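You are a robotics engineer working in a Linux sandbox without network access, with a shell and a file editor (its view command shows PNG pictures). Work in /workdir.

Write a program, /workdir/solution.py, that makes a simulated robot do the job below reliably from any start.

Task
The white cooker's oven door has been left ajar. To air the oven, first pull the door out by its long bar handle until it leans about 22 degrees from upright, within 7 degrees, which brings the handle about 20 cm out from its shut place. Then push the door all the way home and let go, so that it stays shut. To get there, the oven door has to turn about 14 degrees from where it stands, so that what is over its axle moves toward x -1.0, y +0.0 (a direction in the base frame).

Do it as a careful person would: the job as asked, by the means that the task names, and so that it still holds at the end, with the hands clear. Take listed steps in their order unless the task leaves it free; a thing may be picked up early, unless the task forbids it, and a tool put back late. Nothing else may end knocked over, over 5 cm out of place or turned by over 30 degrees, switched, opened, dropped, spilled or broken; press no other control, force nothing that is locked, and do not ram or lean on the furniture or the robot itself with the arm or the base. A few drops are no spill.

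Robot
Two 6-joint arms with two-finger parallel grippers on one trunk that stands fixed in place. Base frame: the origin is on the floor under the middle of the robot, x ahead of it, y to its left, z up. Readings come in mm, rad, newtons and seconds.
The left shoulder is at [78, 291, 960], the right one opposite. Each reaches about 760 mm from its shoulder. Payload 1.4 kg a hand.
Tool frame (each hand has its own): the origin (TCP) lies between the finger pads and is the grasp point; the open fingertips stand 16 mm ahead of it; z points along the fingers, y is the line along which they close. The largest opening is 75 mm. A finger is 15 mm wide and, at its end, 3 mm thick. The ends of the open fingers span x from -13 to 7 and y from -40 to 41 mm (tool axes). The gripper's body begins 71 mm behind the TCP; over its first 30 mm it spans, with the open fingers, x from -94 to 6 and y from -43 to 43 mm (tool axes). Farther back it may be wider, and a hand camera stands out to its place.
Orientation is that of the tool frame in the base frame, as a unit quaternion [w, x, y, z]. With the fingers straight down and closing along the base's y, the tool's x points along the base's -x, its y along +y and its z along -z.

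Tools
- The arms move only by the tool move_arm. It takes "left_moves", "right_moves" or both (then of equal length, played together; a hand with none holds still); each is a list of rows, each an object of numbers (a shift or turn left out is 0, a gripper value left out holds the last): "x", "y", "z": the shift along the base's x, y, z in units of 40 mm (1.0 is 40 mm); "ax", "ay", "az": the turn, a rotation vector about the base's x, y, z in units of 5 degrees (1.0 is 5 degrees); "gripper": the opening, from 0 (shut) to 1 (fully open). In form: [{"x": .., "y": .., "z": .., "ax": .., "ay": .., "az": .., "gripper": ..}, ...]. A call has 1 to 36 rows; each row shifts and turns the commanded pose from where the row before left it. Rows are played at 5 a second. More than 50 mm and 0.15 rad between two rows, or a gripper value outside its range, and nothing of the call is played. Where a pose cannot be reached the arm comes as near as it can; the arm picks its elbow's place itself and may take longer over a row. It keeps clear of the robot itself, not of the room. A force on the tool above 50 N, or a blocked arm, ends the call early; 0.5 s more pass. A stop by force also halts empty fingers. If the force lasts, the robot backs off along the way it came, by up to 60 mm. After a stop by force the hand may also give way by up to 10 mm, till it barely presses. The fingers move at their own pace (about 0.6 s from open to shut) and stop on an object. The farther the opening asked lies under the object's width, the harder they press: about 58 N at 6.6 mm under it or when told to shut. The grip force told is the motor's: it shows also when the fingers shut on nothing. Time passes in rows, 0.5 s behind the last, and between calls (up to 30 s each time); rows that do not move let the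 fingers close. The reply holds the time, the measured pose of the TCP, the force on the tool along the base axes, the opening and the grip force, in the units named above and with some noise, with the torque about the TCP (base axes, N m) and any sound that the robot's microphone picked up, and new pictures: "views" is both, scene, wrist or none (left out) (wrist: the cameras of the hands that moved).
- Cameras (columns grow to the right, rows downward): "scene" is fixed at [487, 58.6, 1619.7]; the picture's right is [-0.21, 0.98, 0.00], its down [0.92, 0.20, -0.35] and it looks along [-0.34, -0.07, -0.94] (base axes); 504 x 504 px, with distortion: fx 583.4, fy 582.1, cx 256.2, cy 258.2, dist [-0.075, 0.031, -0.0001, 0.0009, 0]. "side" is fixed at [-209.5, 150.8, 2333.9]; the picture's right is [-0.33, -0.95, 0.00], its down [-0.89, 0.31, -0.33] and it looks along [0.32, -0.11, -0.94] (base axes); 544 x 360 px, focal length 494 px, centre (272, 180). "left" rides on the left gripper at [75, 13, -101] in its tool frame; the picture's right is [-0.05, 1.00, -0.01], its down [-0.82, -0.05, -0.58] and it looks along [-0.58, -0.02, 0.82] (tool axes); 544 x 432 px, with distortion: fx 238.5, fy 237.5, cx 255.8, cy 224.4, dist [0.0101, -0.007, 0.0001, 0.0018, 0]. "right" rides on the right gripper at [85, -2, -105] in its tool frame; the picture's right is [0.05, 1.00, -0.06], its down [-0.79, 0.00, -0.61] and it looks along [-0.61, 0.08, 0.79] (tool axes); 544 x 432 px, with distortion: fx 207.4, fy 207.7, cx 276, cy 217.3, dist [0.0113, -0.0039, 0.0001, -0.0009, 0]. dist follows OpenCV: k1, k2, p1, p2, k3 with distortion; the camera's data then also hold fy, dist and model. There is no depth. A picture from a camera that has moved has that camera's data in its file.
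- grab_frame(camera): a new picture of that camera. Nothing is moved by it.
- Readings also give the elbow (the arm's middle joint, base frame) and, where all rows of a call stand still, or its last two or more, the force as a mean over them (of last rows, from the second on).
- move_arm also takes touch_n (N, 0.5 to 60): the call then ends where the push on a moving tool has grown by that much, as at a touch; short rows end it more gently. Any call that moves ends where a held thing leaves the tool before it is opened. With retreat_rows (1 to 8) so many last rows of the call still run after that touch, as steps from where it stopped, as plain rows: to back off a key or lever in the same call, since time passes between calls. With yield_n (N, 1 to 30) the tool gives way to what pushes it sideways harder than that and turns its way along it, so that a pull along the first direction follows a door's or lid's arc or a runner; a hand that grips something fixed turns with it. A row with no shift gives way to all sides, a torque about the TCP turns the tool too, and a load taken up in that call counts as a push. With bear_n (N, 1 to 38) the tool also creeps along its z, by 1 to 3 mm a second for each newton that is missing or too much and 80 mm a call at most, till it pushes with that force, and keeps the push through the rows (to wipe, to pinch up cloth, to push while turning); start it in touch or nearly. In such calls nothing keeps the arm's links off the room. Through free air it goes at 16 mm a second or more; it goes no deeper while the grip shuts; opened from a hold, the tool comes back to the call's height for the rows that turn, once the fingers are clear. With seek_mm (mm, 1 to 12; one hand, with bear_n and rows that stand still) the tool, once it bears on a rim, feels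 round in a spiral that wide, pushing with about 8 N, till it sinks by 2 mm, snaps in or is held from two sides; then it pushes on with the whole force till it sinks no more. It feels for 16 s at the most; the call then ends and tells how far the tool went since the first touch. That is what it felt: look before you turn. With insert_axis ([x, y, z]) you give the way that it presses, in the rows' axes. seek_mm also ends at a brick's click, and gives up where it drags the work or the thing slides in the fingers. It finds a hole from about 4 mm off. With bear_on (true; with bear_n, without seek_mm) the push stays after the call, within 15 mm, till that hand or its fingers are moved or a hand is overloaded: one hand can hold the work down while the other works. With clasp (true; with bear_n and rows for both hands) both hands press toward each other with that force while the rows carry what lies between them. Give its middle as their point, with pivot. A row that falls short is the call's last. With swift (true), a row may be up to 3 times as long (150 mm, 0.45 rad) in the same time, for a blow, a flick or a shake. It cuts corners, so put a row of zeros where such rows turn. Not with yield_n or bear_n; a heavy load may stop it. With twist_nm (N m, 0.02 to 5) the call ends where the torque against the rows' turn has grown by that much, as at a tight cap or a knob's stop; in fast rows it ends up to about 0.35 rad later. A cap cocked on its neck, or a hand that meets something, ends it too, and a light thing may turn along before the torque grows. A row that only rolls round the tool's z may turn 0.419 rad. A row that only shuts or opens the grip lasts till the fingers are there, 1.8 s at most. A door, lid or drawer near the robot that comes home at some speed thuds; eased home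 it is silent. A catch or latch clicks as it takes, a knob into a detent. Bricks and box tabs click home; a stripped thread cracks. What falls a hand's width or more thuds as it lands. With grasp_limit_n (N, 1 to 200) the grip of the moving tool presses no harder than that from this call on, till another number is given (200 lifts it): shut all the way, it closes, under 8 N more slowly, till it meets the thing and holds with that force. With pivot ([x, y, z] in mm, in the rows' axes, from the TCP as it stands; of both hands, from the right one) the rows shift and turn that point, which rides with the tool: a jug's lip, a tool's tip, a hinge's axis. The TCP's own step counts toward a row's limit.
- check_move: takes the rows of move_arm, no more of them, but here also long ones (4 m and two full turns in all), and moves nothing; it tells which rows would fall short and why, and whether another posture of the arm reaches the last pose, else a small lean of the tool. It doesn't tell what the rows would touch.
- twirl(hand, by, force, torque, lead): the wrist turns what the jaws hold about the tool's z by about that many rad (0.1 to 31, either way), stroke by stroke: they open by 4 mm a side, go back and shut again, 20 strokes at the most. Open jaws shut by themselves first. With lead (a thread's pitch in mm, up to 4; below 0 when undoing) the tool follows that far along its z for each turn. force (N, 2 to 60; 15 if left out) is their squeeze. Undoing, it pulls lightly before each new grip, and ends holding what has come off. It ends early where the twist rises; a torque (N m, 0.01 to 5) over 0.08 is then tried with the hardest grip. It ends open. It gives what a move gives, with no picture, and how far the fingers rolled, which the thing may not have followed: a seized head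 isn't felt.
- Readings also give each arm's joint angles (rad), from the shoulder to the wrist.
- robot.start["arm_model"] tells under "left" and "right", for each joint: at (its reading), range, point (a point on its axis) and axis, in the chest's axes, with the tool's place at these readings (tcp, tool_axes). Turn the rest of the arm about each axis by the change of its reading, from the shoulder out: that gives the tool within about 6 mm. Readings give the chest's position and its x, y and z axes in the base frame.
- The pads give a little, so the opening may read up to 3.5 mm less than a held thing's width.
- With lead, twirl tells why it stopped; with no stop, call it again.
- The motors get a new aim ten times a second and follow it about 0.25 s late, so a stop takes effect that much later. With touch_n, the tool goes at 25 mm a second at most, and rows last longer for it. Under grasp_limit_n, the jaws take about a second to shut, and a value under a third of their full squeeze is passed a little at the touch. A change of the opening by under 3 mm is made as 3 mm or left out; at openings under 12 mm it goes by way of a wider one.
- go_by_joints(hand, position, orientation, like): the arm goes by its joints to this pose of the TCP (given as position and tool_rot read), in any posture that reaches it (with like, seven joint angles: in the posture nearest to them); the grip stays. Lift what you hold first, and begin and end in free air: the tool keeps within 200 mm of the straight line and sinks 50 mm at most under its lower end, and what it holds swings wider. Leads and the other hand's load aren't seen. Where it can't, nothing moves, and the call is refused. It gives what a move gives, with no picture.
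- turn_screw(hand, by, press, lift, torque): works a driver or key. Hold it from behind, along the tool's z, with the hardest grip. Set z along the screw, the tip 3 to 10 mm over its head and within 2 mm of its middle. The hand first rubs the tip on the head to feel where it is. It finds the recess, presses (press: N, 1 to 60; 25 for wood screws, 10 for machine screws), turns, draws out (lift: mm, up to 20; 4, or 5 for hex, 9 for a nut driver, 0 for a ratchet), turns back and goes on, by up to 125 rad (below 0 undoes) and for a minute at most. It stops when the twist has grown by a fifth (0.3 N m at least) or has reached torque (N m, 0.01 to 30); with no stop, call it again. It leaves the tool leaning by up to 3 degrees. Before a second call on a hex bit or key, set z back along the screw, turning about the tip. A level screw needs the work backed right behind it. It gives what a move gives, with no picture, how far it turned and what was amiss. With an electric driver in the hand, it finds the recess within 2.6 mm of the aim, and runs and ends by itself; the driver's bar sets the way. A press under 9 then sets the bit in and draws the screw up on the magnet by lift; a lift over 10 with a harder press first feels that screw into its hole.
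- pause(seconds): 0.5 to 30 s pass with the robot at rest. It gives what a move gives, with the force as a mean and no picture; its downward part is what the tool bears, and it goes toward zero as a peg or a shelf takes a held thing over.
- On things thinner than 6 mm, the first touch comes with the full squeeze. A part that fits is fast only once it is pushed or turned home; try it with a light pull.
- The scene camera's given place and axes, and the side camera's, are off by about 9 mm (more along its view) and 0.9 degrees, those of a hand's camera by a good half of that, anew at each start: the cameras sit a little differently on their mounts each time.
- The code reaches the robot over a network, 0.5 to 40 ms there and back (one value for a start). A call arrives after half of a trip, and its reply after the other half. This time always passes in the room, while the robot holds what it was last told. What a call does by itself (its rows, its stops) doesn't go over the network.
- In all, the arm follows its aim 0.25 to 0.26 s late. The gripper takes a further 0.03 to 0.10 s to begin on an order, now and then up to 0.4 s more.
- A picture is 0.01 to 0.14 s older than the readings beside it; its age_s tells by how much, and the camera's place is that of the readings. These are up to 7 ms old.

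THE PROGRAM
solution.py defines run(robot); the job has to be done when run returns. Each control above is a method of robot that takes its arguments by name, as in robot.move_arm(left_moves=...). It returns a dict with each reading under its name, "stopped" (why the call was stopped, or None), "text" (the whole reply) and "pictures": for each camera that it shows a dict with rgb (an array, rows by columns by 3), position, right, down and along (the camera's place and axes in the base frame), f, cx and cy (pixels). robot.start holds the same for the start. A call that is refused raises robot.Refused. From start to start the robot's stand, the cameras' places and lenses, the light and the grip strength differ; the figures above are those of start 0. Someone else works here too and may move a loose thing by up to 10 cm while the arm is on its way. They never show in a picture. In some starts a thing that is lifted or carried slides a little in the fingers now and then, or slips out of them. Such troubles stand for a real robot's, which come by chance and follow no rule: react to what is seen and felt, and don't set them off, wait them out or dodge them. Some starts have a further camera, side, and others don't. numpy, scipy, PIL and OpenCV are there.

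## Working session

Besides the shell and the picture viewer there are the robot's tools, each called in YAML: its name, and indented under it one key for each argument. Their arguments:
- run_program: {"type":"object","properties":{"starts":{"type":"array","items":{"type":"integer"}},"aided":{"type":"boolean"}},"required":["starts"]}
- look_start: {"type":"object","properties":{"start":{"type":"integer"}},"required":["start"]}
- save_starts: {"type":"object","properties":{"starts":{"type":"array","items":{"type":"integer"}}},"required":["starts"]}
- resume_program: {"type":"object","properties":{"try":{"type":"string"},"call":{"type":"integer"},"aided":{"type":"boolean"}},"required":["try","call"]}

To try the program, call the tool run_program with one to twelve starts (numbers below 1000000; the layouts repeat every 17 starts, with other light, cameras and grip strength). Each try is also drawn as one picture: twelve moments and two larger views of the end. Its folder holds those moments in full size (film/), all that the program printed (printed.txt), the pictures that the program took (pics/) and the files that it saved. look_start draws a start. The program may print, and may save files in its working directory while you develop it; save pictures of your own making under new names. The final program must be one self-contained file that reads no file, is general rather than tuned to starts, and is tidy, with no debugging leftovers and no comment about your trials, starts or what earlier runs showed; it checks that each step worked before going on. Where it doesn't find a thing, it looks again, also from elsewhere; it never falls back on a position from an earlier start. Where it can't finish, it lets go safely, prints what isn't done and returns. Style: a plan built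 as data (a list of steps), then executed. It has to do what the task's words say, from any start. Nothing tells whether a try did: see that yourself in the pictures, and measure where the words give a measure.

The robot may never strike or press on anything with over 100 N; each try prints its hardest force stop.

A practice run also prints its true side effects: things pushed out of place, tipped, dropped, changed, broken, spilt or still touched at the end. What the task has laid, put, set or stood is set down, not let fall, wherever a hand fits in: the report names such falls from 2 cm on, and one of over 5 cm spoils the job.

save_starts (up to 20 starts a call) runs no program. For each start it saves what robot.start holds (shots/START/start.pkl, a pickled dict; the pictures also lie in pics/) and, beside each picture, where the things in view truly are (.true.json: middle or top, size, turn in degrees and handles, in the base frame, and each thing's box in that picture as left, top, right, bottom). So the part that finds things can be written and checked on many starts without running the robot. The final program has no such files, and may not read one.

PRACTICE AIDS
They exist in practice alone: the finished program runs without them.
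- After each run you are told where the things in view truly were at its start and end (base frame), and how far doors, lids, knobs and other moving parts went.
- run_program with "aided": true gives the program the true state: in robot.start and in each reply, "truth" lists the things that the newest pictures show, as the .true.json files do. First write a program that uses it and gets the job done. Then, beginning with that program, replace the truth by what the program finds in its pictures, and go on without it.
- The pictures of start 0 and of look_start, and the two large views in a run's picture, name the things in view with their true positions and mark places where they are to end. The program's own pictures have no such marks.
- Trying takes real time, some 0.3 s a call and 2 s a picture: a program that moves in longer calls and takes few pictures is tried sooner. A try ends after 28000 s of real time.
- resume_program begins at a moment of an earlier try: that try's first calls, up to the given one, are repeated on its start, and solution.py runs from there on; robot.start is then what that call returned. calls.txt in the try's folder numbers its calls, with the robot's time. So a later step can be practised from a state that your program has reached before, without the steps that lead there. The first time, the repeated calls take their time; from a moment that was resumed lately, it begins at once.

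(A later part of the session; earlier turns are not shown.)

run_program:
  starts: [1700,1701,1702,1703,1704,1705,1706,1707,1708,1709,1710,1711]

```text
start 1700: the program ran to its end; ended at 98 s after 162 calls; force stops 0; side effects: none; picture: runs/026_start1700/film.png
truly, at the start (base frame, mm): oven door middle [488.0, 14.0, 594.0], turned to 8.0 degrees (shut 0.0, open 88.0)
truly, at the end (base frame, mm): oven door middle [530.0, 13.0, 595.0], turned to -0.0 degrees (shut 0.0, open 88.0); dutch oven middle [712.0, -199.0, 986.0], turned -57.0 degrees; dutch oven lid middle [712.0, -199.0, 1066.0], turned -92.0 degrees
truly, parts that move: oven door turns from 0 (shut) to 88 (open) degrees: 8 at the start, 0 to 24.7 on the way, -0 at the end
At its widest the door leaned 24.6 degrees.
Done: airing the oven.
Done: shutting the door.

start 1701: the program ran to its end; ended at 94 s after 161 calls; force stops 0; side effects: none; picture: runs/026_start1701/film.png
truly, at the start (base frame, mm): oven door middle [466.0, 122.0, 586.0], turned to 8.0 degrees (shut 0.0, open 88.0); dutch oven middle [697.0, -60.0, 960.0], turned -51.0 degrees; dutch oven lid middle [697.0, -60.0, 1037.0], turned -86.0 degrees
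truly, at the end (base frame, mm): oven door middle [506.0, 124.0, 586.0], turned to -0.0 degrees (shut 0.0, open 88.0); dutch oven middle [697.0, -60.0, 960.0], turned -51.0 degrees; dutch oven lid middle [697.0, -60.0, 1037.0], turned -86.0 degrees
truly, parts that move: oven door turns from 0 (shut) to 88 (open) degrees: 8 at the start, -0 to 22.6 on the way, -0 at the end; upper oven rack slides from 0 (shut) to 272 (open) mm: 0 at the start, 0 to 0 on the way, 0 at the end; end base cabinet drawer slides from 0 (shut) to 399 (open) mm: 0 at the start, 0 to 0 on the way, 0 at the end
At its widest the door leaned 22.1 degrees.
Done: airing the oven.
Done: shutting the door.

start 1702: the program ran to its end; ended at 100 s after 177 calls; force stops 0; side effects: none; picture: runs/026_start1702/film.png
truly, at the start (base frame, mm): oven door middle [463.0, 22.0, 582.0], turned to 8.0 degrees (shut 0.0, open 88.0); dutch oven lid middle [675.0, -194.0, 1045.0], turned -94.0 degrees; dutch oven middle [675.0, -194.0, 966.0], turned -59.0 degrees
truly, at the end (base frame, mm): oven door middle [504.0, 19.0, 583.0], turned to -0.0 degrees (shut 0.0, open 88.0); dutch oven lid middle [675.0, -194.0, 1045.0], turned -94.0 degrees; dutch oven middle [675.0, -194.0, 966.0], turned -59.0 degrees
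truly, parts that move: oven door turns from 0 (shut) to 88 (open) degrees: 8 at the start, -0 to 23.2 on the way, -0 at the end; upper oven rack slides from 0 (shut) to 280 (open) mm: 0 at the start, 0 to 0 on the way, 0 at the end
At its widest the door leaned 23.3 degrees.
Done: airing the oven.
Done: shutting the door.

start 1703: the program ran to its end; ended at 101 s after 164 calls; force stops 0; side effects: none; picture: runs/026_start1703/film.png
truly, at the start (base frame, mm): oven door middle [486.0, 44.0, 559.0], turned to 8.0 degrees (shut 0.0, open 88.0); dutch oven middle [691.0, -170.0, 934.0], turned -60.0 degrees; dutch oven lid middle [691.0, -170.0, 1011.0], turned -95.0 degrees
truly, at the end (base frame, mm): oven door middle [526.0, 41.0, 559.0], turned to -0.0 degrees (shut 0.0, open 88.0); dutch oven middle [691.0, -170.0, 934.0], turned -60.0 degrees; dutch oven lid middle [691.0, -170.0, 1011.0], turned -95.0 degrees
truly, parts that move: oven door turns from 0 (shut) to 88 (open) degrees: 8 at the start, -0 to 23.1 on the way, -0 at the end; upper oven rack slides from 0 (shut) to 274 (open) mm: 0 at the start, 0 to 0 on the way, 0 at the end
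At its widest the door leaned 23.4 degrees.
Done: airing the oven.
Done: shutting the door.

start 1704: the program ran to its end; ended at 96 s after 174 calls; force stops 0; side effects: none; picture: runs/026_start1704/film.png
truly, at the start (base frame, mm): oven door middle [431.0, 46.0, 584.0], turned to 8.0 degrees (shut 0.0, open 88.0); dutch oven middle [632.0, -170.0, 959.0], turned -61.0 degrees; dutch oven lid middle [632.0, -170.0, 1037.0], turned -96.0 degrees
truly, at the end (base frame, mm): oven door middle [471.0, 42.0, 585.0], turned to -0.0 degrees (shut 0.0, open 88.0); dutch oven middle [632.0, -170.0, 959.0], turned -61.0 degrees; dutch oven lid middle [632.0, -170.0, 1037.0], turned -96.0 degrees
truly, parts that move: oven door turns from 0 (shut) to 88 (open) degrees: 8 at the start, -0 to 19.2 on the way, -0 at the end; upper oven rack slides from 0 (shut) to 273 (open) mm: 0 at the start, 0 to 0 on the way, 0 at the end
At its widest the door leaned 18.7 degrees.
Done: airing the oven.
Done: shutting the door.

start 1705: the program ran to its end; ended at 90 s after 152 calls; force stops 0; side effects: none; picture: runs/026_start1705/film.png
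truly, at the start (base frame, mm): oven door middle [514.0, 100.0, 563.0], turned to 8.0 degrees (shut 0.0, open 88.0)
truly, at the end (base frame, mm): oven door middle [554.0, 99.0, 563.0], turned to -0.0 degrees (shut 0.0, open 88.0); dutch oven lid middle [729.0, -103.0, 1012.0], turned -92.0 degrees; dutch oven middle [729.0, -103.0, 937.0], turned -57.0 degrees
truly, parts that move: oven door turns from 0 (shut) to 88 (open) degrees: 8 at the start, -0 to 22.1 on the way, -0 at the end; upper oven rack slides from 0 (shut) to 274 (open) mm: 0 at the start, 0 to 0 on the way, 0 at the end
At its widest the door leaned 21.9 degrees.
Done: airing the oven.
Done: shutting the door.

start 1706: the program ran to its end; ended at 92 s after 155 calls; force stops 0; side effects: none; picture: runs/026_start1706/film.png
truly, at the start (base frame, mm): oven door middle [412.0, 5.0, 585.0], turned to 8.0 degrees (shut 0.0, open 88.0); dutch oven middle [611.0, -213.0, 960.0], turned -61.0 degrees; dutch oven lid middle [611.0, -213.0, 1038.0], turned -96.0 degrees; flask lid middle [644.0, 484.0, 937.0], turned -96.0 degrees
truly, at the end (base frame, mm): oven door middle [452.0, 1.0, 585.0], turned to -0.0 degrees (shut 0.0, open 88.0); dutch oven middle [611.0, -213.0, 960.0], turned -61.0 degrees; dutch oven lid middle [611.0, -213.0, 1038.0], turned -96.0 degrees; flask lid middle [644.0, 484.0, 937.0], turned -96.0 degrees
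truly, parts that move: oven door turns from 0 (shut) to 88 (open) degrees: 8 at the start, -0 to 17.7 on the way, -0 at the end; narrow base cabinet door turns from 0 (shut) to 100 (open) degrees: 0 at the start, 0 to 0 on the way, 0 at the end; upper oven rack slides from 0 (shut) to 273 (open) mm: 0 at the start, 0 to 0 on the way, 0 at the end
At its widest the door leaned 17.2 degrees.
Done: airing the oven.
Done: shutting the door.

start 1707: the program ran to its end; ended at 101 s after 162 calls; force stops 0; side effects: none; picture: runs/026_start1707/film.png
truly, at the start (base frame, mm): oven door middle [492.0, 84.0, 547.0], turned to 8.0 degrees (shut 0.0, open 88.0); dutch oven middle [710.0, -110.0, 917.0], turned -55.0 degrees; dutch oven lid middle [710.0, -110.0, 992.0], turned -90.0 degrees
truly, at the end (base frame, mm): oven door middle [532.0, 84.0, 548.0], turned to -0.0 degrees (shut 0.0, open 88.0); dutch oven middle [710.0, -110.0, 917.0], turned -55.0 degrees; dutch oven lid middle [710.0, -110.0, 992.0], turned -90.0 degrees
truly, parts that move: oven door turns from 0 (shut) to 88 (open) degrees: 8 at the start, -0 to 22.1 on the way, -0 at the end; upper oven rack slides from 0 (shut) to 270 (open) mm: 0 at the start, 0 to 0 on the way, 0 at the end
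At its widest the door leaned 22.3 degrees.
Done: airing the oven.
Done: shutting the door.

start 1708: the program ran to its end; ended at 93 s after 155 calls; force stops 0; side effects: none; picture: runs/026_start1708/film.png
truly, at the start (base frame, mm): oven door middle [509.0, 15.0, 615.0], turned to 8.0 degrees (shut 0.0, open 88.0)
truly, at the end (base frame, mm): oven door middle [552.0, 14.0, 616.0], turned to -0.0 degrees (shut 0.0, open 88.0); dutch oven middle [741.0, -198.0, 1015.0], turned -56.0 degrees; dutch oven lid middle [741.0, -198.0, 1096.0], turned -91.0 degrees
truly, parts that move: oven door turns from 0 (shut) to 88 (open) degrees: 8 at the start, -0 to 22.5 on the way, -0 at the end
At its widest the door leaned 22.2 degrees.
Done: airing the oven.
Done: shutting the door.

start 1709: the program ran to its end; ended at 95 s after 172 calls; force stops 0; side effects: none; picture: runs/026_start1709/film.png
truly, at the start (base frame, mm): oven door middle [452.0, 122.0, 569.0], turned to 8.0 degrees (shut 0.0, open 88.0); flask lid middle [589.0, 640.0, 911.0], turned -85.0 degrees; dutch oven lid middle [691.0, -54.0, 1020.0], turned -85.0 degrees; dutch oven middle [691.0, -54.0, 944.0], turned -50.0 degrees
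truly, at the end (base frame, mm): oven door middle [493.0, 126.0, 569.0], turned to -0.0 degrees (shut 0.0, open 88.0); dutch oven middle [691.0, -54.0, 944.0], turned -50.0 degrees; dutch oven lid middle [691.0, -54.0, 1020.0], turned -85.0 degrees
truly, parts that move: oven door turns from 0 (shut) to 88 (open) degrees: 8 at the start, -0 to 21.1 on the way, -0 at the end; upper oven rack slides from 0 (shut) to 274 (open) mm: 0 at the start, 0 to 0 on the way, 0 at the end; end base cabinet drawer slides from 0 (shut) to 402 (open) mm: 0 at the start, 0 to 0 on the way, 0 at the end
At its widest the door leaned 21.4 degrees.
Done: airing the oven.
Done: shutting the door.

start 1710: the program ran to its end; ended at 94 s after 166 calls; force stops 0; side effects: none; picture: runs/026_start1710/film.png
truly, at the start (base frame, mm): oven door middle [453.0, 107.0, 567.0], turned to 8.0 degrees (shut 0.0, open 88.0); dutch oven middle [669.0, -88.0, 937.0], turned -55.0 degrees; dutch oven lid middle [669.0, -88.0, 1013.0], turned -90.0 degrees; flask lid middle [636.0, 599.0, 913.0], turned -90.0 degrees
truly, at the end (base frame, mm): oven door middle [493.0, 107.0, 568.0], turned to -0.0 degrees (shut 0.0, open 88.0); dutch oven middle [669.0, -88.0, 937.0], turned -55.0 degrees; dutch oven lid middle [669.0, -88.0, 1013.0], turned -90.0 degrees
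truly, parts that move: oven door turns from 0 (shut) to 88 (open) degrees: 8 at the start, -0 to 21 on the way, -0 at the end; upper oven rack slides from 0 (shut) to 269 (open) mm: 0 at the start, 0 to 0 on the way, 0 at the end; end base cabinet drawer slides from 0 (shut) to 394 (open) mm: 0 at the start, 0 to 0 on the way, 0 at the end
At its widest the door leaned 21.0 degrees.
Done: airing the oven.
Done: shutting the door.

start 1711: the program ran to its end; ended at 98 s after 161 calls; force stops 0; side effects: none; picture: runs/026_start1711/film.png
truly, at the start (base frame, mm): oven door middle [499.0, 108.0, 599.0], turned to 8.0 degrees (shut 0.0, open 88.0)
truly, at the end (base frame, mm): oven door middle [541.0, 113.0, 599.0], turned to -0.0 degrees (shut 0.0, open 88.0)
truly, parts that move: oven door turns from 0 (shut) to 88 (open) degrees: 8 at the start, -0 to 24.9 on the way, -0 at the end
At its widest the door leaned 24.5 degrees.
Done: airing the oven.
Done: shutting the door.
```

```bash
cd /workdir && cmp dev/main.py solution.py && wc -l solution.py && cat solution.py
```

```text
791 solution.py
"""Air an oven: pull its door out by the bar handle, then push it home and let go.

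The hand cameras find the bar as a white stripe over the floor and the fingertips
feel its height. Both hands take it from above, since the soft wrists give way
under the door's friction and the robot's own shelf leaves little room to make up
for that. Lengths are in mm, forces in N and door and hand leans in degrees.
"""
import re
from collections import namedtuple

import cv2
import numpy as np
from scipy import ndimage
from scipy.optimize import least_squares
from scipy.spatial.transform import Rotation

# The task's door angles, from upright.
AJAR, AIRED, TOLERANCE = 8.0, 22.0, 7.0

# The make of cooker, roughly.
BAR_RADIUS = 11.0
HEIGHT_PER_RADIUS = 74.6    # height of the bar while the door is ajar, per its radius
SWING_PER_HEIGHT = 2 / 3    # radius of the bar's arc, per height of the bar
BAR_LEAD = 5.75             # angle by which the bar stands ahead of the door

# The robot.
STIFFNESS = np.array([80, 80, 80, 10, 10, 10.0])    # N m / rad, shoulder to wrist
FULL_GAP, TIP_AHEAD = 75.0, 16.0
REST_AHEAD, REST_ASIDE = 300.0, 200.0
FINEST_ROW = 4.0            # a row may fall short by less without that being told
HAND_LENGTH = 150.0         # weighs a turn against a shift
SHORTFALL = re.compile(r"(\w+) hand out of reach.*?row (\d+):.*?by ([\d.]+) mm and ([\d.]+) rad")
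HIGH_LEANS = (12, 20, 28, 36)       # high up and far out, the wrist cannot point straight down
FINGER_OUTLINE = np.array([[-26, 0, -10], [-7, 0, 16], [6, 0, 16], [6, 1.5, 16], [6, 7, -12]])

# The hold.
HANDS_APART = 295.0         # straight ahead of the robot; off to one side less will do
SPLAY = 5.0                 # sideways lean of each hand, which keeps the wrists apart
HOLD_ABOVE = 3.0            # TCP over the bar's middle
FEEL_GAP, STRADDLE_GAP = 14.0, 44.0
PULL_LEAN, PUSH_LEAN = -10.0, 15.0  # of a hand, from the door: off the shelf, off the hob
SHELF_CLEARANCE = 3.0
MOST_FORCE = 25.0           # of one hand, along the door's arc
FORCE_PER_STALL, MOST_STALLS = 10.0, 5
ATTEMPTS = 4

# The plan view: what a camera looking straight down would see, short of the fingers.
PLAN_SCALE = 300.0
PLAN_ACROSS = np.arange(-0.75, 0.6, 1 / PLAN_SCALE)
PLAN_ALONG = np.arange(-0.2, 0.48, 2 / PLAN_SCALE)

AHEAD, LEFT, UP = np.eye(3)

Pose = namedtuple("Pose", "place turn")
Bar = namedtuple("Bar", "place inward radius")
Sighting = namedtuple("Sighting", "tcp eye ray half_angle inward")


class Failure(Exception):
    """A step did not work."""


def unit(vector):
    return vector / np.linalg.norm(vector)


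def about(axis, degrees):
    return Rotation.from_rotvec(axis * np.radians(degrees))


def between(a, b, share):
    swing = Rotation.from_rotvec((b.turn * a.turn.inv()).as_rotvec() * share)
    return Pose(a.place + (b.place - a.place) * share, swing * a.turn)


def distance(a, b):
    return np.linalg.norm(b.place - a.place) + HAND_LENGTH * (b.turn * a.turn.inv()).magnitude()


def leaning(inward, lean):
    """The direction that leans from upright toward the robot by this angle."""
    return about(np.cross(inward, UP), lean).apply(UP)


# ---------------------------------------------------------------- seeing

def project(picture, rays):
    """Pixels (column, row) of rays given in base axes."""
    seen = rays @ np.array([picture["right"], picture["down"], picture["along"]]).T
    depth = np.maximum(seen[..., 2], 1e-3)
    x, y = seen[..., 0] / depth, seen[..., 1] / depth
    k1, k2, p1, p2, k3 = picture.get("dist", np.zeros(5))
    r2 = x * x + y * y
    gain = 1 + r2 * (k1 + r2 * (k2 + r2 * k3))
    x, y = (x * gain + 2 * p1 * x * y + p2 * (r2 + 2 * x * x),
            y * gain + 2 * p2 * x * y + p1 * (r2 + 2 * y * y))
    return np.stack([picture["cx"] + picture["f"] * x,
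                     picture["cy"] + picture.get("fy", picture["f"]) * y], -1).astype(np.float32)


def fit_camera_shift(picture, pose, gap):
    """How far a hand camera sits from its given place (tool axes), judged by the
    dark outlines of the two fingertips, and how well these matched (0 to 1)."""
    level = np.log(picture["rgb"].mean(axis=2) + 12).astype(np.float32)
    slopes = np.dstack([ndimage.gaussian_filter(level, 1.2, order=o) for o in ((0, 1), (1, 0))])
    rays, normals = [], []
    for side in (1, -1):
        outline = (FINGER_OUTLINE + [0, gap / 2, 0]) * [1, side, 1]
        corners = pose.place + pose.turn.apply(outline) - picture["position"]
        strokes = np.diff(project(picture, corners), axis=0)
        for a, b, stroke, count in zip(corners, corners[1:], strokes, (12, 6, 3, 12)):
            rays += [a + (b - a) * (i + 0.5) / count for i in range(count)]
            normals += [side * unit(np.array([stroke[1], -stroke[0]]))] * count
    best = np.zeros(3)
    for span, step in ((18, 1.5), (2, 0.4)):
        ticks = np.arange(-span, span + step / 2, step)
        shifts = best + np.stack(np.meshgrid(ticks, ticks, ticks), -1).reshape(-1, 3)
        pixels = project(picture, np.array(rays) - pose.turn.apply(shifts)[:, None])
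        rise = (cv2.remap(slopes, pixels, None, cv2.INTER_LINEAR) * np.array(normals)).sum(axis=2)
        match = np.tanh(rise / 0.25).mean(axis=1)
        best = shifts[match.argmax()]
    return best, match.max()


class PlanView:
    """A picture's whiteness, redrawn so that the cooker's front edges run down it.
    A line is the pair (slope, offset) that gives PLAN_ACROSS from PLAN_ALONG."""

    def __init__(self, picture, inward, along):
        rays = PLAN_ACROSS[None, :, None] * inward + PLAN_ALONG[:, None, None] * along - UP
        pixels = project(picture, rays)
        whiteness = picture["rgb"].min(axis=2).astype(np.float32)
        self.seen = ((pixels > 1) & (pixels < np.array(whiteness.shape[::-1]) - 2)).all(axis=2)
        self.image = cv2.remap(whiteness, pixels, None, cv2.INTER_LINEAR,
                               borderMode=cv2.BORDER_REPLICATE)
        self.white = np.percentile(self.image[self.seen], 97)

    @staticmethod
    def beside(image, line, offsets):
        """An image's values, row by row, at these pixel offsets from a line."""
        columns = (np.polyval(line, PLAN_ALONG) - PLAN_ACROSS[0])[:, None] * PLAN_SCALE + offsets
        pixels = np.dstack([columns, np.indices(columns.shape)[0]]).astype(np.float32)
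        return cv2.remap(image.astype(np.float32), pixels, None, cv2.INTER_LINEAR)

    def edges(self):
        """Long edges of white things, nearest to the robot first, as (sign, line).
        The sign is 1 where white begins and -1 where it ends."""
        level = np.log(self.image + 0.06 * self.white + 1)
        votes = np.tanh(ndimage.gaussian_filter(level, (0.7, 1.3), order=(0, 1)) / 0.11) * self.seen
        lines = [np.array([s, -s * PLAN_ALONG.mean()]) for s in np.arange(-0.3, 0.3, 0.005)]
        offsets = PLAN_ACROSS * PLAN_SCALE
        scores = np.array([self.beside(votes, line, offsets).sum(axis=0)
                           / np.maximum(self.beside(self.seen, line, offsets).sum(axis=0), 50)
                           for line in lines])
        found = []
        for sign in (1, -1):
            best = (sign * scores).max(axis=0)
            for peak in np.flatnonzero((best > 0.5) & (best == ndimage.maximum_filter1d(best, 9))):
                rough = lines[np.argmax(sign * scores[:, peak])] + [0, PLAN_ACROSS[peak]]
                line = self.sharpen(rough, sign)
                if line is not None:
                    found.append((peak, sign, line))
        return [edge[1:] for edge in sorted(found, key=lambda edge: edge[0])]

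    def sharpen(self, line, sign):
        """The edge near a rough line, to a fraction of a pixel, or None."""
        offsets = np.arange(-4, 4.1, 0.5)
        for _ in range(3):
            strip = self.beside(self.image, line, offsets)
            rise = np.maximum(sign * np.diff(strip, axis=1), 0) ** 2
            miss = rise @ (offsets[1:] - 0.25) / (rise.sum(axis=1) + 1e-6)
            dark, light = (strip[:, 0], strip[:, -1])[::sign]
            good = ((self.beside(self.seen, line, offsets).min(axis=1) > 0.99)
                    & (light > 1.3 * dark + 4) & (abs(miss) < 2))
            if good.sum() < 30 or np.percentile(light[good], 75) < 0.4 * self.white:
                return None
            across = np.polyval(line, PLAN_ALONG) + miss / PLAN_SCALE
            line = np.polyfit(PLAN_ALONG[good], across[good], 1, w=1 / np.hypot(0.6, miss[good]))
        return line


def sight_bar(picture, hand, inward, nearest, farthest):
    """The bar in a hand's picture, or None. It is the first white stripe from the
    robot's side, with floor on both sides of it and the white door beyond."""
    along = hand.outward * np.cross(inward, UP)
    edges = PlanView(picture, inward, along).edges()
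    while edges and edges[0][0] < 0:
        edges.pop(0)
    if [sign for sign, _ in edges[:3]] != [1, -1, 1]:
        return None
    lines = [line for _, line in edges[:2]]
    normal = unit(sum(unit(inward - slope * along + offset * UP) for slope, offset in lines))
    run = unit(np.cross(UP, normal))
    ray = np.cross(run, normal)
    rims = [np.polyval(line, 0.2) * inward + 0.2 * along - UP for line in lines]
    front, back = (np.arctan2(rim @ normal, rim @ ray) for rim in rims)
    half_angle = (back - front) / 2
    parallel = abs(lines[0][0] - lines[1][0]) < 0.04
    if not (parallel and nearest * half_angle < BAR_RADIUS < farthest * half_angle):
        return None
    eye = picture["position"] + hand.pose.turn.apply(hand.camera_shift)
    return Sighting(hand.pose.place, eye, ray, half_angle, np.cross(run, UP))


def gauge_radius(seen):
    """The radius at which the bar's seen width suits its height over the floor."""
    return seen.eye[2] / (HEIGHT_PER_RADIUS - seen.ray[2] / np.sin(seen.half_angle))


def locate_bar(sightings, radius):
    """The bar abreast of the last sighting's TCP, or None if the sightings disagree.
    The fit allows for a hand that truly leans a few degrees from how it is read."""
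    last = sightings[-1]

    def flat(vector):
        return complex(-vector[2], vector @ last.inward)

    def misfit(guess):
        below, ahead, tilt = guess
        errors = [tilt / 0.04]
        for seen in sightings:
            view = ((complex(below, ahead) - flat(seen.tcp - last.tcp)) * np.exp(1j * tilt)
                    - flat(seen.eye - seen.tcp))
            bearing = np.angle(view) - np.arcsin(seen.ray @ last.inward)
            errors += [bearing / (0.006 if seen is last else 0.015),
                       (abs(view) * np.sin(seen.half_angle) / radius - 1) / 0.02]
        return errors

    rough = flat(last.eye + last.ray * radius / last.half_angle - last.tcp)
    fit = least_squares(misfit, [rough.real, rough.imag, 0.0])
    if fit.cost > 10:
        return None
    return Bar(last.tcp - UP * fit.x[0] + last.inward * fit.x[1], last.inward, radius)


# ---------------------------------------------------------------- moving

class Hand:
    """One arm: its readings, the pose it was last told (aim) and its kinematics."""

    def __init__(self, side, start):
        self.side = side
        self.outward = 1 if side == "left" else -1
        model = {key: np.array(value) for key, value in start["arm_model"][side].items()}
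        chest = np.array(start["chest axes"])
        self.movable = np.ptp(model["range"], axis=1) > 0
        self.model_joints = model["at"][self.movable]
        self.model_axes = [unit(axis) for axis in model["axis"][self.movable] @ chest]
        self.model_points = model["point"][self.movable] @ chest
        self.model_tcp = model["tcp"] @ chest
        self.read(start)
        self.aim = self.pose
        self.camera = self.pose.turn.inv().apply(start["pictures"][side]["position"] - self.pose.place)
        self.camera_shift, self.camera_match = np.zeros(3), 0.3
        self.bar = self.lead = None

    def read(self, reply):
        w, x, y, z = reply[self.side + "_tool_rot"]
        self.pose = Pose(np.array(reply[self.side + "_position"]), Rotation.from_quat([x, y, z, w]))
        self.joints = np.array(reply[self.side + "_joint angles"])[self.movable]
        self.gap = reply[self.side + "_finger_gap"]
        self.pointing = self.pose.turn.apply(UP)

    def calibrate(self, picture):
        """Take the camera's place from this picture if it shows the fingertips better."""
        if self.camera_match < 0.5 and self.gap > FULL_GAP - 5:
            shift, match = fit_camera_shift(picture, self.pose, self.gap)
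            if match > self.camera_match:
                self.camera_shift, self.camera_match = shift, match

    def holds_bar(self):
        return abs(self.gap - 2 * self.bar.radius) < 4

    def across_bar(self, inward, lean):
        """Fingers down and closing across the bar, camera outward, wrist toward the robot."""
        x, z = self.outward * np.cross(UP, inward), -leaning(inward, lean)
        return Rotation.from_matrix(np.column_stack([x, np.cross(z, x), z]))

    def over_bar(self, height, lean):
        """The pose that points at the bar from this far away."""
        return Pose(self.bar.place + leaning(self.bar.inward, lean) * height,
                    self.across_bar(self.bar.inward, lean) * about(LEFT, -SPLAY))

    def rows(self, path):
        rows = []
        for a, b in zip([self.aim] + path, path):
            turn = (b.turn * a.turn.inv()).as_rotvec(degrees=True)
            values = np.r_[(b.place - a.place) / 40, turn / 5].tolist()
            rows.append(dict(zip(("x", "y", "z", "ax", "ay", "az"), values)))
        return rows

    def chain(self, joints):
        """The model's pose and its Jacobian (m and rad) at these joint angles."""
        turn, shift, axes, points = Rotation.identity(), np.zeros(3), [], []
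        for axis, point, angle in zip(self.model_axes, self.model_points, joints - self.model_joints):
            axes.append(turn.apply(axis))
            points.append(turn.apply(point) + shift)
            step = Rotation.from_rotvec(axes[-1] * angle)
            turn, shift = step * turn, step.apply(shift - points[-1]) + points[-1]
        place = turn.apply(self.model_tcp) + shift
        return Pose(place, turn), np.hstack([np.cross(axes, place - np.array(points)) / 1000, axes]).T

    def pose_at(self, joints):
        now, then = self.chain(self.joints)[0], self.chain(joints)[0]
        return Pose(self.pose.place + then.place - now.place,
                    then.turn * now.turn.inv() * self.pose.turn)

    def joints_at(self, pose):
        joints = self.joints
        for _ in range(5):
            reached = self.pose_at(joints)
            error = np.r_[(pose.place - reached.place) / 1000,
                          (pose.turn * reached.turn.inv()).as_rotvec()]
            joints = joints + np.linalg.lstsq(self.chain(joints)[1], error, rcond=1e-3)[0]
        return joints

    def force_along(self, motion):
< truncated lines 320-485 >
..., eye, inward, leans)
        if pose is None:
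            return None
        self.arms.move({hand: pose})
        picture = self.arms.picture(hand)
        hand.calibrate(picture)
        return sight_bar(picture, hand, inward, nearest, farthest)

    def find_bar(self):
        """Search from above with the left camera until two views agree on the bar."""
        left = self.arms.left
        ahead = left.bar.place[0] + 20 if left.bar else REST_AHEAD + 120
        for y in (REST_ASIDE, REST_ASIDE - 80):
            for shift in (0, -45, 45, -90, -135):
                eye = np.array([ahead + shift, y, self.free_height - left.camera[2]])
                first = self.look(left, eye, AHEAD, HIGH_LEANS, 170, 420)
                if first is None:
                    continue
                onward = -35 if first.ray[0] < -0.17 else 35
                radius = self.bar.radius if self.bar else gauge_radius(first)
                for step in (onward, -onward):
                    second = self.look(left, eye + AHEAD * step, AHEAD, HIGH_LEANS, 170, 420)
                    bar = second and locate_bar([first, second], radius)
                    if bar:
                        self.bar = bar
                        self.door_seen = self.door_seen or Door(bar.place, bar.inward, AJAR)
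                        self.angle = self.door_seen.angle(bar.place)
                        return
        raise Failure("the bar handle is not to be seen")

    def hover(self):
        """Bring each hand close over its own place on the bar. Where the bar is near the
        shelf, the places move toward its farther end, as far as it is seen to go."""
        run = np.cross(UP, self.bar.inward)
        ahead = self.bar.place - run * self.bar.place[1] / run[1]
        cramped = np.clip((358 - self.door_seen.bar_at(AJAR) @ self.bar.inward) / 35, 0, 1)
        best = cramped * np.clip(1800 * run[0], -180, 70)
        self.arms.set_gaps(dict.fromkeys(self.arms.hands, FEEL_GAP))
        for shift in dict.fromkeys((best, best * 2 / 3, best / 3, 0, 45, -45)):
            middle = self.bar.place[1] - HANDS_APART / 2 + shift
            apart = HANDS_APART - 0.28 * abs(middle)
            outer_first = self.arms.hands if middle > 0 else self.arms.hands[::-1]
            if all(self.come_over(hand, ahead + run * (middle + hand.outward * apart / 2))
                   for hand in outer_first):
                return
            self.withdraw()
        raise Failure("the hand cameras do not see the bar from close by")

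    def come_over(self, hand, place):
        """Look at a place on the bar from high up, then from close by; whether it was seen."""
        hand.bar = self.bar._replace(place=place)
        sightings = []
        if not self.close_in(hand, sightings, 245, (80, 45, 105), HIGH_LEANS):
            return False
        self.arms.move({hand: hand.over_bar(150, self.approach)})
        return self.close_in(hand, sightings, 157, (30, 38), self.lean - AJAR + np.array([0, 4, 8]))

    def close_in(self, hand, sightings, height, offsets, leans):
        """Renew hand.bar by a view from this height over it and beyond it, in the door's axes."""
        place, inward, radius = hand.bar
        for offset in offsets:
            eye = place + leaning(inward, self.lean) * height + leaning(inward, self.lean - 90) * offset
            seen = self.look(hand, eye, inward, leans, 0.75 * height, 1.35 * height)
            bar = seen and locate_bar(sightings + [seen], radius)
            if bar and abs(bar.place[2] - place[2]) < 25:
                sightings.append(seen)
                hand.bar = bar
                return True
        return False

    def feel_bar(self):
        """Lower the nearly shut fingertips until they sit on the bar, to learn its height."""
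        seat = TIP_AHEAD + np.sqrt(self.bar.radius ** 2 - (FEEL_GAP / 2 - 1) ** 2)
        seats = {hand: hand.over_bar(seat, self.approach) for hand in self.arms.hands}
        self.arms.settle({hand: Pose(place + UP * 24, turn) for hand, (place, turn) in seats.items()})
        for _ in range(13):
            heights = {hand: hand.pose.place[2] for hand in seats}
            self.arms.move({hand: Pose(hand.aim.place - UP * 5, hand.aim.turn) for hand in seats}, 3)
            for hand, before in heights.items():
                height = hand.pose.place[2]
                error = height - seats[hand].place[2]
                if error < -20:
                    raise Failure(f"the {hand.side} fingertips missed the bar")
                if height - hand.aim.place[2] > 12 and before - height < 2.5:
                    hand.bar = hand.bar._replace(place=hand.bar.place + UP * error)
                    del seats[hand]
            if not seats:
                self.arms.move({hand: hand.over_bar(seat + 6, self.approach)
                                for hand in self.arms.hands}, 10)
                return
        raise Failure("the fingertips did not come to rest on the bar")

    def grip_bar(self):
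        """Straddle the bar, leaning clear of the door's top edge, and take hold."""
        hands = self.arms.hands
        self.arms.set_gaps(dict.fromkeys(hands, STRADDLE_GAP))
        self.arms.settle({hand: hand.over_bar(HOLD_ABOVE, self.approach) for hand in hands})
        self.regrip(hands, PULL_LEAN)
        left, right = (hand.pose.place for hand in hands)
        self.door = self.door or Door((left + right) / 2, unit(np.cross(left - right, UP)), self.angle)
        self.latched = False
        self.follow_door()

    def regrip(self, hands, lean):
        """With the fingers loosely round the bar, take this lean from the door, then grip."""
        self.holding = []
        self.arms.set_gaps(dict.fromkeys(hands, 2 * self.bar.radius + 7))
        self.arms.settle({hand: hand.over_bar(HOLD_ABOVE, self.lean + lean) for hand in hands})
        self.arms.set_gaps(dict.fromkeys(hands, 0))
        if not all(hand.holds_bar() for hand in hands):
            raise Failure("the fingers did not close on the bar")
        self.holding, self.hold_lean = list(hands), lean

    def follow_door(self):
        """Read the door's angle off the hands; a hand that has lost the bar is taken away."""
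        for hand in [hand for hand in self.holding if not hand.holds_bar()]:
            print(f"The {hand.side} hand lost the bar.")
            self.holding.remove(hand)
            self.withdraw()
        if not self.holding:
            raise Failure("the bar slipped out of the fingers")
        for hand in self.holding:
            hand.bar = hand.bar._replace(place=hand.pose.place + hand.pointing * HOLD_ABOVE)
        self.angle = np.mean([self.door.angle(hand.pose.place) for hand in self.holding])

    def room(self, hand):
        """Degrees that the door may open before this hand comes too near the robot."""
        step = np.degrees(FINEST_ROW / self.door.radius)
        free = self.arms.last_free(hand, [self.door.swung(hand.pose, step * i) for i in range(11)])
        return step * free - np.degrees(SHELF_CLEARANCE / self.door.radius)

    def door_force(self):
        """What the hands together pull the door out with; a push is below zero."""
        spin = self.door.axis * 1000 / self.door.radius
        return sum(hand.force_along(np.r_[self.door.outward(hand.pose.place), spin])
                   for hand in self.holding)

    def swing(self, degrees):
        """Lead the door on by an angle with the force that it has taken so far; after a stall,
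        try the same step harder. What one hand has no room to strain for is left to the other."""
        way, before = np.sign(degrees), self.angle
        if not self.latched:
            self.effort = max(way * self.door_force(), FORCE_PER_STALL * self.stalls)
        lean = max(before + degrees, AJAR) + self.hold_lean
        wanted, goals = self.effort, {}
        for index, hand in enumerate(self.holding):
            force = min(wanted / (len(self.holding) - index), MOST_FORCE)
            # In a pull the pads' hold on the round bar takes some torque off the wrist.
            torque = np.clip(0.08 * way * force, 0, 0.7)
            wrench = np.r_[self.door.outward(hand.pose.place) * way * force, self.door.axis * torque]
            if not self.stalls:
                hand.lead = Pose(self.door.swung(hand.pose, degrees).place,
                                 hand.over_bar(HOLD_ABOVE, lean).turn)
            shares, aims = hand.straining(hand.lead, wrench)
            free = max(self.arms.last_free(hand, aims), 0)
            goals[hand] = aims[free]
            wanted -= force * shares[free]
        reply = self.arms.play(self.arms.paths(goals, 8))
        self.follow_door()
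        self.stalls = self.stalls + 1 if (self.angle - before) / degrees < 0.25 else 0
        if way < 0 and "click" in str(reply.get("heard")):
            self.latched, self.stalls = True, 0

    def relax(self):
        """Take the strain out of the arms, so that nothing springs when the fingers open."""
        self.stalls = 0
        for _ in range(2):
            self.arms.play(self.arms.paths({hand: hand.pose for hand in self.holding}, 15))
        self.follow_door()

    def pull_open(self):
        """Pull the door out to the airing angle, or as near to it as there is room for."""
        if not self.to_pull:
            return
        for _ in range(30):
            rooms = {hand: self.room(hand) for hand in self.holding}
            self.holding.sort(key=rooms.get)
            step = min(2.5, self.home_angle + AIRED + 0.4 - self.angle, *rooms.values())
            if step < 0.25 or self.stalls > MOST_STALLS:
                break
            self.swing(step)
        self.relax()
        self.widest = max(self.widest, self.angle)
        self.pulls += 1
        if self.to_pull:
            raise Failure(f"the door came out to only {self.angle - self.home_angle:.0f} degrees")

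    def ease_back(self):
        """Bring a door that is held back near ajar, where there is room round the bar."""
        if not self.holding:
            return
        self.relax()
        for _ in range(30):
            if self.latched or self.angle < self.home_angle + AJAR + 4:
                self.relax()
                return
            if self.stalls > MOST_STALLS:
                break
            self.swing(-2.0)
        self.relax()
        raise Failure("the door does not go back")

    def lean_away(self):
        """Take a hold at which the hands stay clear of the hob as the door shuts."""
        if not self.latched:
            self.regrip(self.holding, PUSH_LEAN)

    def push_home(self):
        """Ease the door on until it stands against its frame; harder if no catch has clicked."""
        for _ in range(30):
            if self.stalls > (0 if self.latched else MOST_STALLS):
                break
            self.swing(-1.5)
        self.relax()
        if not self.latched and self.angle > self.home_angle + 2:
            raise Failure("the door sticks short of its frame")
        self.home_angle = self.angle
        if self.to_pull:
            raise Failure("the way home shows that the door was not out far enough")

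    def let_go(self):
        """Open the fingers round the bar."""
        self.holding = []
        self.arms.set_gaps(dict.fromkeys(self.arms.hands, STRADDLE_GAP))
        if min(hand.gap for hand in self.arms.hands) < STRADDLE_GAP - 10:
            raise Failure("the fingers did not open")

    def check_shut(self):
        """See that the bar has stayed where the door was pushed to; in doubt, look again."""
        left, angles = self.arms.left, []
        x, y, _ = self.door_seen.bar_at(self.home_angle)
        for beyond in (25, 40, 10, -15, -45):
            eye = np.array([x + beyond, y, self.free_height - left.camera[2]])
            seen = self.look(left, eye, AHEAD, HIGH_LEANS, 170, 420)
            bar = seen and locate_bar([seen], self.bar.radius)
            if bar:
                angles.append(self.door_seen.angle(bar.place))
                self.shut = np.median(angles) < self.home_angle + 2
                if self.shut:
                    return
        raise Failure("the door came open again" if angles else "the bar handle is not to be seen")

    def withdraw(self):
        """Bring the empty hands to rest over the gap between the robot and the cooker.
        Low ones first draw back along their fingers and rise."""
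        inner_first = sorted((hand for hand in self.arms.hands if hand not in self.holding),
                             key=lambda hand: hand.outward * hand.pose.place[1])
        for hand in inner_first:
            turn = hand.across_bar(AHEAD, HIGH_LEANS[0])
            if hand.pose.place[2] < self.free_height - 25:
                off = hand.pose.place - hand.pointing * 50 + LEFT * hand.outward * 10
                up = np.array([min(off[0], REST_AHEAD), off[1] + hand.outward * 30, self.free_height])
                self.arms.play(self.arms.paths({hand: Pose(off, hand.pose.turn)}, 12))
                self.arms.play(self.arms.paths({hand: Pose(up, turn)}))
                if hand.pose.place[2] < self.free_height - 25:
                    raise Failure(f"the {hand.side} hand does not rise")
            rest = np.array([REST_AHEAD, REST_ASIDE * hand.outward, self.free_height])
            self.arms.move({hand: Pose(rest, turn)})

    def reset_aims(self):
        """Rows that fell short leave the aims in doubt; in free air they are where the hands are."""
        for hand in self.arms.hands:
            hand.aim = hand.pose


PLAN = [
    ("bring the hands to rest", Job.withdraw),
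    ("find the bar handle", Job.find_bar),
    ("bring both hands over it", Job.hover),
    ("feel its height", Job.feel_bar),
    ("grip it", Job.grip_bar),
    ("pull the door out", Job.pull_open),
    ("ease the door back", Job.ease_back),
    ("lean the hands away from the hob", Job.lean_away),
    ("push the door home", Job.push_home),
    ("let go", Job.let_go),
    ("lift the hands off the bar", Job.withdraw),
    ("see that the door stays shut", Job.check_shut),
    ("take the hands away", Job.withdraw),
]
RECOVERY = [
    ("ease the door back", Job.ease_back),
    ("let go", Job.let_go),
    ("take the hands away", Job.withdraw),
    ("begin anew", Job.reset_aims),
]


def run(robot):
    job = Job(robot)

    def works(name, step):
        try:
            step(job)
        except (Failure, robot.Refused) as trouble:
            print(f"Could not {name}: {trouble}.")
            return False
        return True

    for _ in range(ATTEMPTS):
        if all(works(*step) for step in PLAN):
            break
        for step in RECOVERY:
            works(*step)
        if job.shut:
            break
    print(f"At its widest the door leaned {job.widest - job.home_angle:.1f} degrees.")
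    for part, done in (("airing the oven", job.aired), ("shutting the door", job.shut)):
        print(f"{'Done' if done else 'Not done'}: {part}.")
```

run_program:
  starts: [1712,1713,1714,1715,1716,1723,1721,1733,1740,1752]
  aided: false

```text
start 1712: the program ran to its end; ended at 97 s after 165 calls; force stops 0; side effects: none; picture: runs/027_start1712/film.png
truly, at the start (base frame, mm): oven door middle [464.0, 60.0, 600.0], turned to 8.0 degrees (shut 0.0, open 88.0)
truly, at the end (base frame, mm): oven door middle [506.0, 64.0, 601.0], turned to -0.0 degrees (shut 0.0, open 88.0); dutch oven middle [713.0, -121.0, 990.0], turned -49.0 degrees; dutch oven lid middle [713.0, -121.0, 1070.0], turned -84.0 degrees
truly, parts that move: oven door turns from 0 (shut) to 88 (open) degrees: 8 at the start, -0 to 21.7 on the way, -0 at the end
At its widest the door leaned 21.4 degrees.
Done: airing the oven.
Done: shutting the door.

start 1713: the program ran to its end; ended at 96 s after 162 calls; force stops 0; side effects: none; picture: runs/027_start1713/film.png
truly, at the start (base frame, mm): oven door middle [480.0, 71.0, 576.0], turned to 8.0 degrees (shut 0.0, open 88.0); dutch oven middle [700.0, -127.0, 952.0], turned -55.0 degrees; dutch oven lid middle [700.0, -127.0, 1030.0], turned -90.0 degrees
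truly, at the end (base frame, mm): oven door middle [520.0, 70.0, 577.0], turned to -0.0 degrees (shut 0.0, open 88.0); dutch oven middle [700.0, -127.0, 952.0], turned -55.0 degrees; dutch oven lid middle [700.0, -127.0, 1030.0], turned -90.0 degrees
truly, parts that move: oven door turns from 0 (shut) to 88 (open) degrees: 8 at the start, -0 to 22.4 on the way, -0 at the end; upper oven rack slides from 0 (shut) to 274 (open) mm: 0 at the start, 0 to 0 on the way, 0 at the end
At its widest the door leaned 22.2 degrees.
Done: airing the oven.
Done: shutting the door.

start 1714: the program ran to its end; ended at 88 s after 154 calls; force stops 0; side effects: none; picture: runs/027_start1714/film.png
truly, at the start (base frame, mm): oven door middle [453.0, 47.0, 595.0], turned to 8.0 degrees (shut 0.0, open 88.0); dutch oven middle [687.0, -154.0, 986.0], turned -54.0 degrees; dutch oven lid middle [687.0, -154.0, 1066.0], turned -89.0 degrees
truly, at the end (base frame, mm): oven door middle [494.0, 47.0, 596.0], turned to -0.0 degrees (shut 0.0, open 88.0); dutch oven middle [687.0, -154.0, 986.0], turned -54.0 degrees; dutch oven lid middle [687.0, -154.0, 1066.0], turned -89.0 degrees
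truly, parts that move: oven door turns from 0 (shut) to 88 (open) degrees: 8 at the start, -0 to 21.7 on the way, -0 at the end
At its widest the door leaned 21.7 degrees.
Done: airing the oven.
Done: shutting the door.

start 1715: the program ran to its end; ended at 97 s after 168 calls; force stops 0; side effects: none; picture: runs/027_start1715/film.png
truly, at the start (base frame, mm): oven door middle [491.0, 58.0, 593.0], turned to 8.0 degrees (shut 0.0, open 88.0); dutch oven middle [718.0, -152.0, 984.0], turned -56.0 degrees; dutch oven lid middle [718.0, -152.0, 1064.0], turned -91.0 degrees
truly, at the end (base frame, mm): oven door middle [533.0, 57.0, 593.0], turned to -0.0 degrees (shut 0.0, open 88.0); dutch oven middle [718.0, -152.0, 984.0], turned -56.0 degrees; dutch oven lid middle [718.0, -152.0, 1064.0], turned -91.0 degrees
truly, parts that move: oven door turns from 0 (shut) to 88 (open) degrees: 8 at the start, -0 to 22.8 on the way, -0 at the end
At its widest the door leaned 22.5 degrees.
Done: airing the oven.
Done: shutting the door.

start 1716: the program ran to its end; ended at 99 s after 175 calls; force stops 0; side effects: none; picture: runs/027_start1716/film.png
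truly, at the start (base frame, mm): oven door middle [456.0, 54.0, 555.0], turned to 8.0 degrees (shut 0.0, open 88.0); dutch oven middle [678.0, -140.0, 928.0], turned -55.0 degrees; dutch oven lid middle [678.0, -140.0, 1004.0], turned -90.0 degrees
truly, at the end (base frame, mm): oven door middle [496.0, 54.0, 556.0], turned to -0.0 degrees (shut 0.0, open 88.0); dutch oven middle [678.0, -140.0, 928.0], turned -55.0 degrees; dutch oven lid middle [678.0, -140.0, 1004.0], turned -90.0 degrees
truly, parts that move: oven door turns from 0 (shut) to 88 (open) degrees: 8 at the start, -0 to 21.5 on the way, -0 at the end; upper oven rack slides from 0 (shut) to 272 (open) mm: 0 at the start, 0 to 0 on the way, 0 at the end
At its widest the door leaned 21.9 degrees.
Done: airing the oven.
Done: shutting the door.

start 1723: the program ran to its end; ended at 96 s after 161 calls; force stops 0; side effects: none; picture: runs/027_start1723/film.png
truly, at the start (base frame, mm): oven door middle [412.0, 5.0, 585.0], turned to 8.0 degrees (shut 0.0, open 88.0); dutch oven middle [611.0, -213.0, 960.0], turned -61.0 degrees; dutch oven lid middle [611.0, -213.0, 1038.0], turned -96.0 degrees
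truly, at the end (base frame, mm): oven door middle [452.0, 1.0, 585.0], turned to -0.0 degrees (shut 0.0, open 88.0); dutch oven middle [611.0, -213.0, 960.0], turned -61.0 degrees; dutch oven lid middle [611.0, -213.0, 1038.0], turned -96.0 degrees; flask lid middle [644.0, 484.0, 937.0], turned -96.0 degrees
truly, parts that move: oven door turns from 0 (shut) to 88 (open) degrees: 8 at the start, -0 to 17.9 on the way, -0 at the end; narrow base cabinet door turns from 0 (shut) to 100 (open) degrees: 0 at the start, 0 to 0 on the way, 0 at the end; upper oven rack slides from 0 (shut) to 273 (open) mm: 0 at the start, 0 to 0 on the way, 0 at the end
At its widest the door leaned 17.4 degrees.
Done: airing the oven.
Done: shutting the door.

start 1721: the program ran to its end; ended at 100 s after 162 calls; force stops 0; side effects: none; picture: runs/027_start1721/film.png
truly, at the start (base frame, mm): oven door middle [431.0, 46.0, 584.0], turned to 8.0 degrees (shut 0.0, open 88.0); dutch oven lid middle [632.0, -170.0, 1037.0], turned -96.0 degrees; dutch oven middle [632.0, -170.0, 959.0], turned -61.0 degrees
truly, at the end (base frame, mm): oven door middle [471.0, 42.0, 585.0], turned to -0.0 degrees (shut 0.0, open 88.0); dutch oven lid middle [632.0, -170.0, 1037.0], turned -96.0 degrees; dutch oven middle [632.0, -170.0, 959.0], turned -61.0 degrees
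truly, parts that move: oven door turns from 0 (shut) to 88 (open) degrees: 8 at the start, -0 to 19.1 on the way, -0 at the end; upper oven rack slides from 0 (shut) to 273 (open) mm: 0 at the start, 0 to 0 on the way, 0 at the end
At its widest the door leaned 18.9 degrees.
Done: airing the oven.
Done: shutting the door.

start 1733: the program ran to its end; ended at 93 s after 171 calls; force stops 0; side effects: none; picture: runs/027_start1733/film.png
truly, at the start (base frame, mm): oven door middle [456.0, 54.0, 555.0], turned to 8.0 degrees (shut 0.0, open 88.0); dutch oven middle [678.0, -140.0, 928.0], turned -55.0 degrees; dutch oven lid middle [678.0, -140.0, 1004.0], turned -90.0 degrees
truly, at the end (base frame, mm): oven door middle [496.0, 54.0, 556.0], turned to -0.0 degrees (shut 0.0, open 88.0); dutch oven middle [678.0, -140.0, 928.0], turned -55.0 degrees; dutch oven lid middle [678.0, -140.0, 1004.0], turned -90.0 degrees
truly, parts that move: oven door turns from 0 (shut) to 88 (open) degrees: 8 at the start, -0 to 21.8 on the way, -0 at the end; upper oven rack slides from 0 (shut) to 272 (open) mm: 0 at the start, 0 to 0 on the way, 0 at the end
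At its widest the door leaned 22.2 degrees.
Done: airing the oven.
Done: shutting the door.

start 1740: the program ran to its end; ended at 102 s after 195 calls; force stops 0; side effects: none; picture: runs/027_start1740/film.png
truly, at the start (base frame, mm): oven door middle [412.0, 5.0, 585.0], turned to 8.0 degrees (shut 0.0, open 88.0); dutch oven middle [610.0, -213.0, 960.0], turned -61.0 degrees; dutch oven lid middle [610.0, -213.0, 1038.0], turned -96.0 degrees
truly, at the end (base frame, mm): oven door middle [452.0, 1.0, 585.0], turned to -0.0 degrees (shut 0.0, open 88.0); dutch oven middle [610.0, -213.0, 960.0], turned -61.0 degrees; dutch oven lid middle [610.0, -213.0, 1038.0], turned -96.0 degrees; flask lid middle [644.0, 484.0, 937.0], turned -96.0 degrees
truly, parts that move: oven door turns from 0 (shut) to 88 (open) degrees: 8 at the start, -0 to 17.4 on the way, -0 at the end; narrow base cabinet door turns from 0 (shut) to 100 (open) degrees: 0 at the start, 0 to 0 on the way, 0 at the end; upper oven rack slides from 0 (shut) to 273 (open) mm: 0 at the start, 0 to 0 on the way, 0 at the end
At its widest the door leaned 16.8 degrees.
Done: airing the oven.
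Done: shutting the door.

start 1752: the program ran to its end; ended at 96 s after 159 calls; force stops 0; side effects: none; picture: runs/027_start1752/film.png
truly, at the start (base frame, mm): oven door middle [466.0, 122.0, 586.0], turned to 8.0 degrees (shut 0.0, open 88.0); dutch oven middle [697.0, -60.0, 960.0], turned -51.0 degrees; dutch oven lid middle [697.0, -60.0, 1037.0], turned -86.0 degrees
truly, at the end (base frame, mm): oven door middle [506.0, 124.0, 586.0], turned to -0.0 degrees (shut 0.0, open 88.0); dutch oven middle [697.0, -60.0, 960.0], turned -51.0 degrees; dutch oven lid middle [697.0, -60.0, 1037.0], turned -86.0 degrees
truly, parts that move: oven door turns from 0 (shut) to 88 (open) degrees: 8 at the start, -0 to 22.3 on the way, -0 at the end; upper oven rack slides from 0 (shut) to 272 (open) mm: 0 at the start, 0 to 0 on the way, 0 at the end; end base cabinet drawer slides from 0 (shut) to 399 (open) mm: 0 at the start, 0 to 0 on the way, 0 at the end
At its widest the door leaned 21.7 degrees.
Done: airing the oven.
Done: shutting the door.
```

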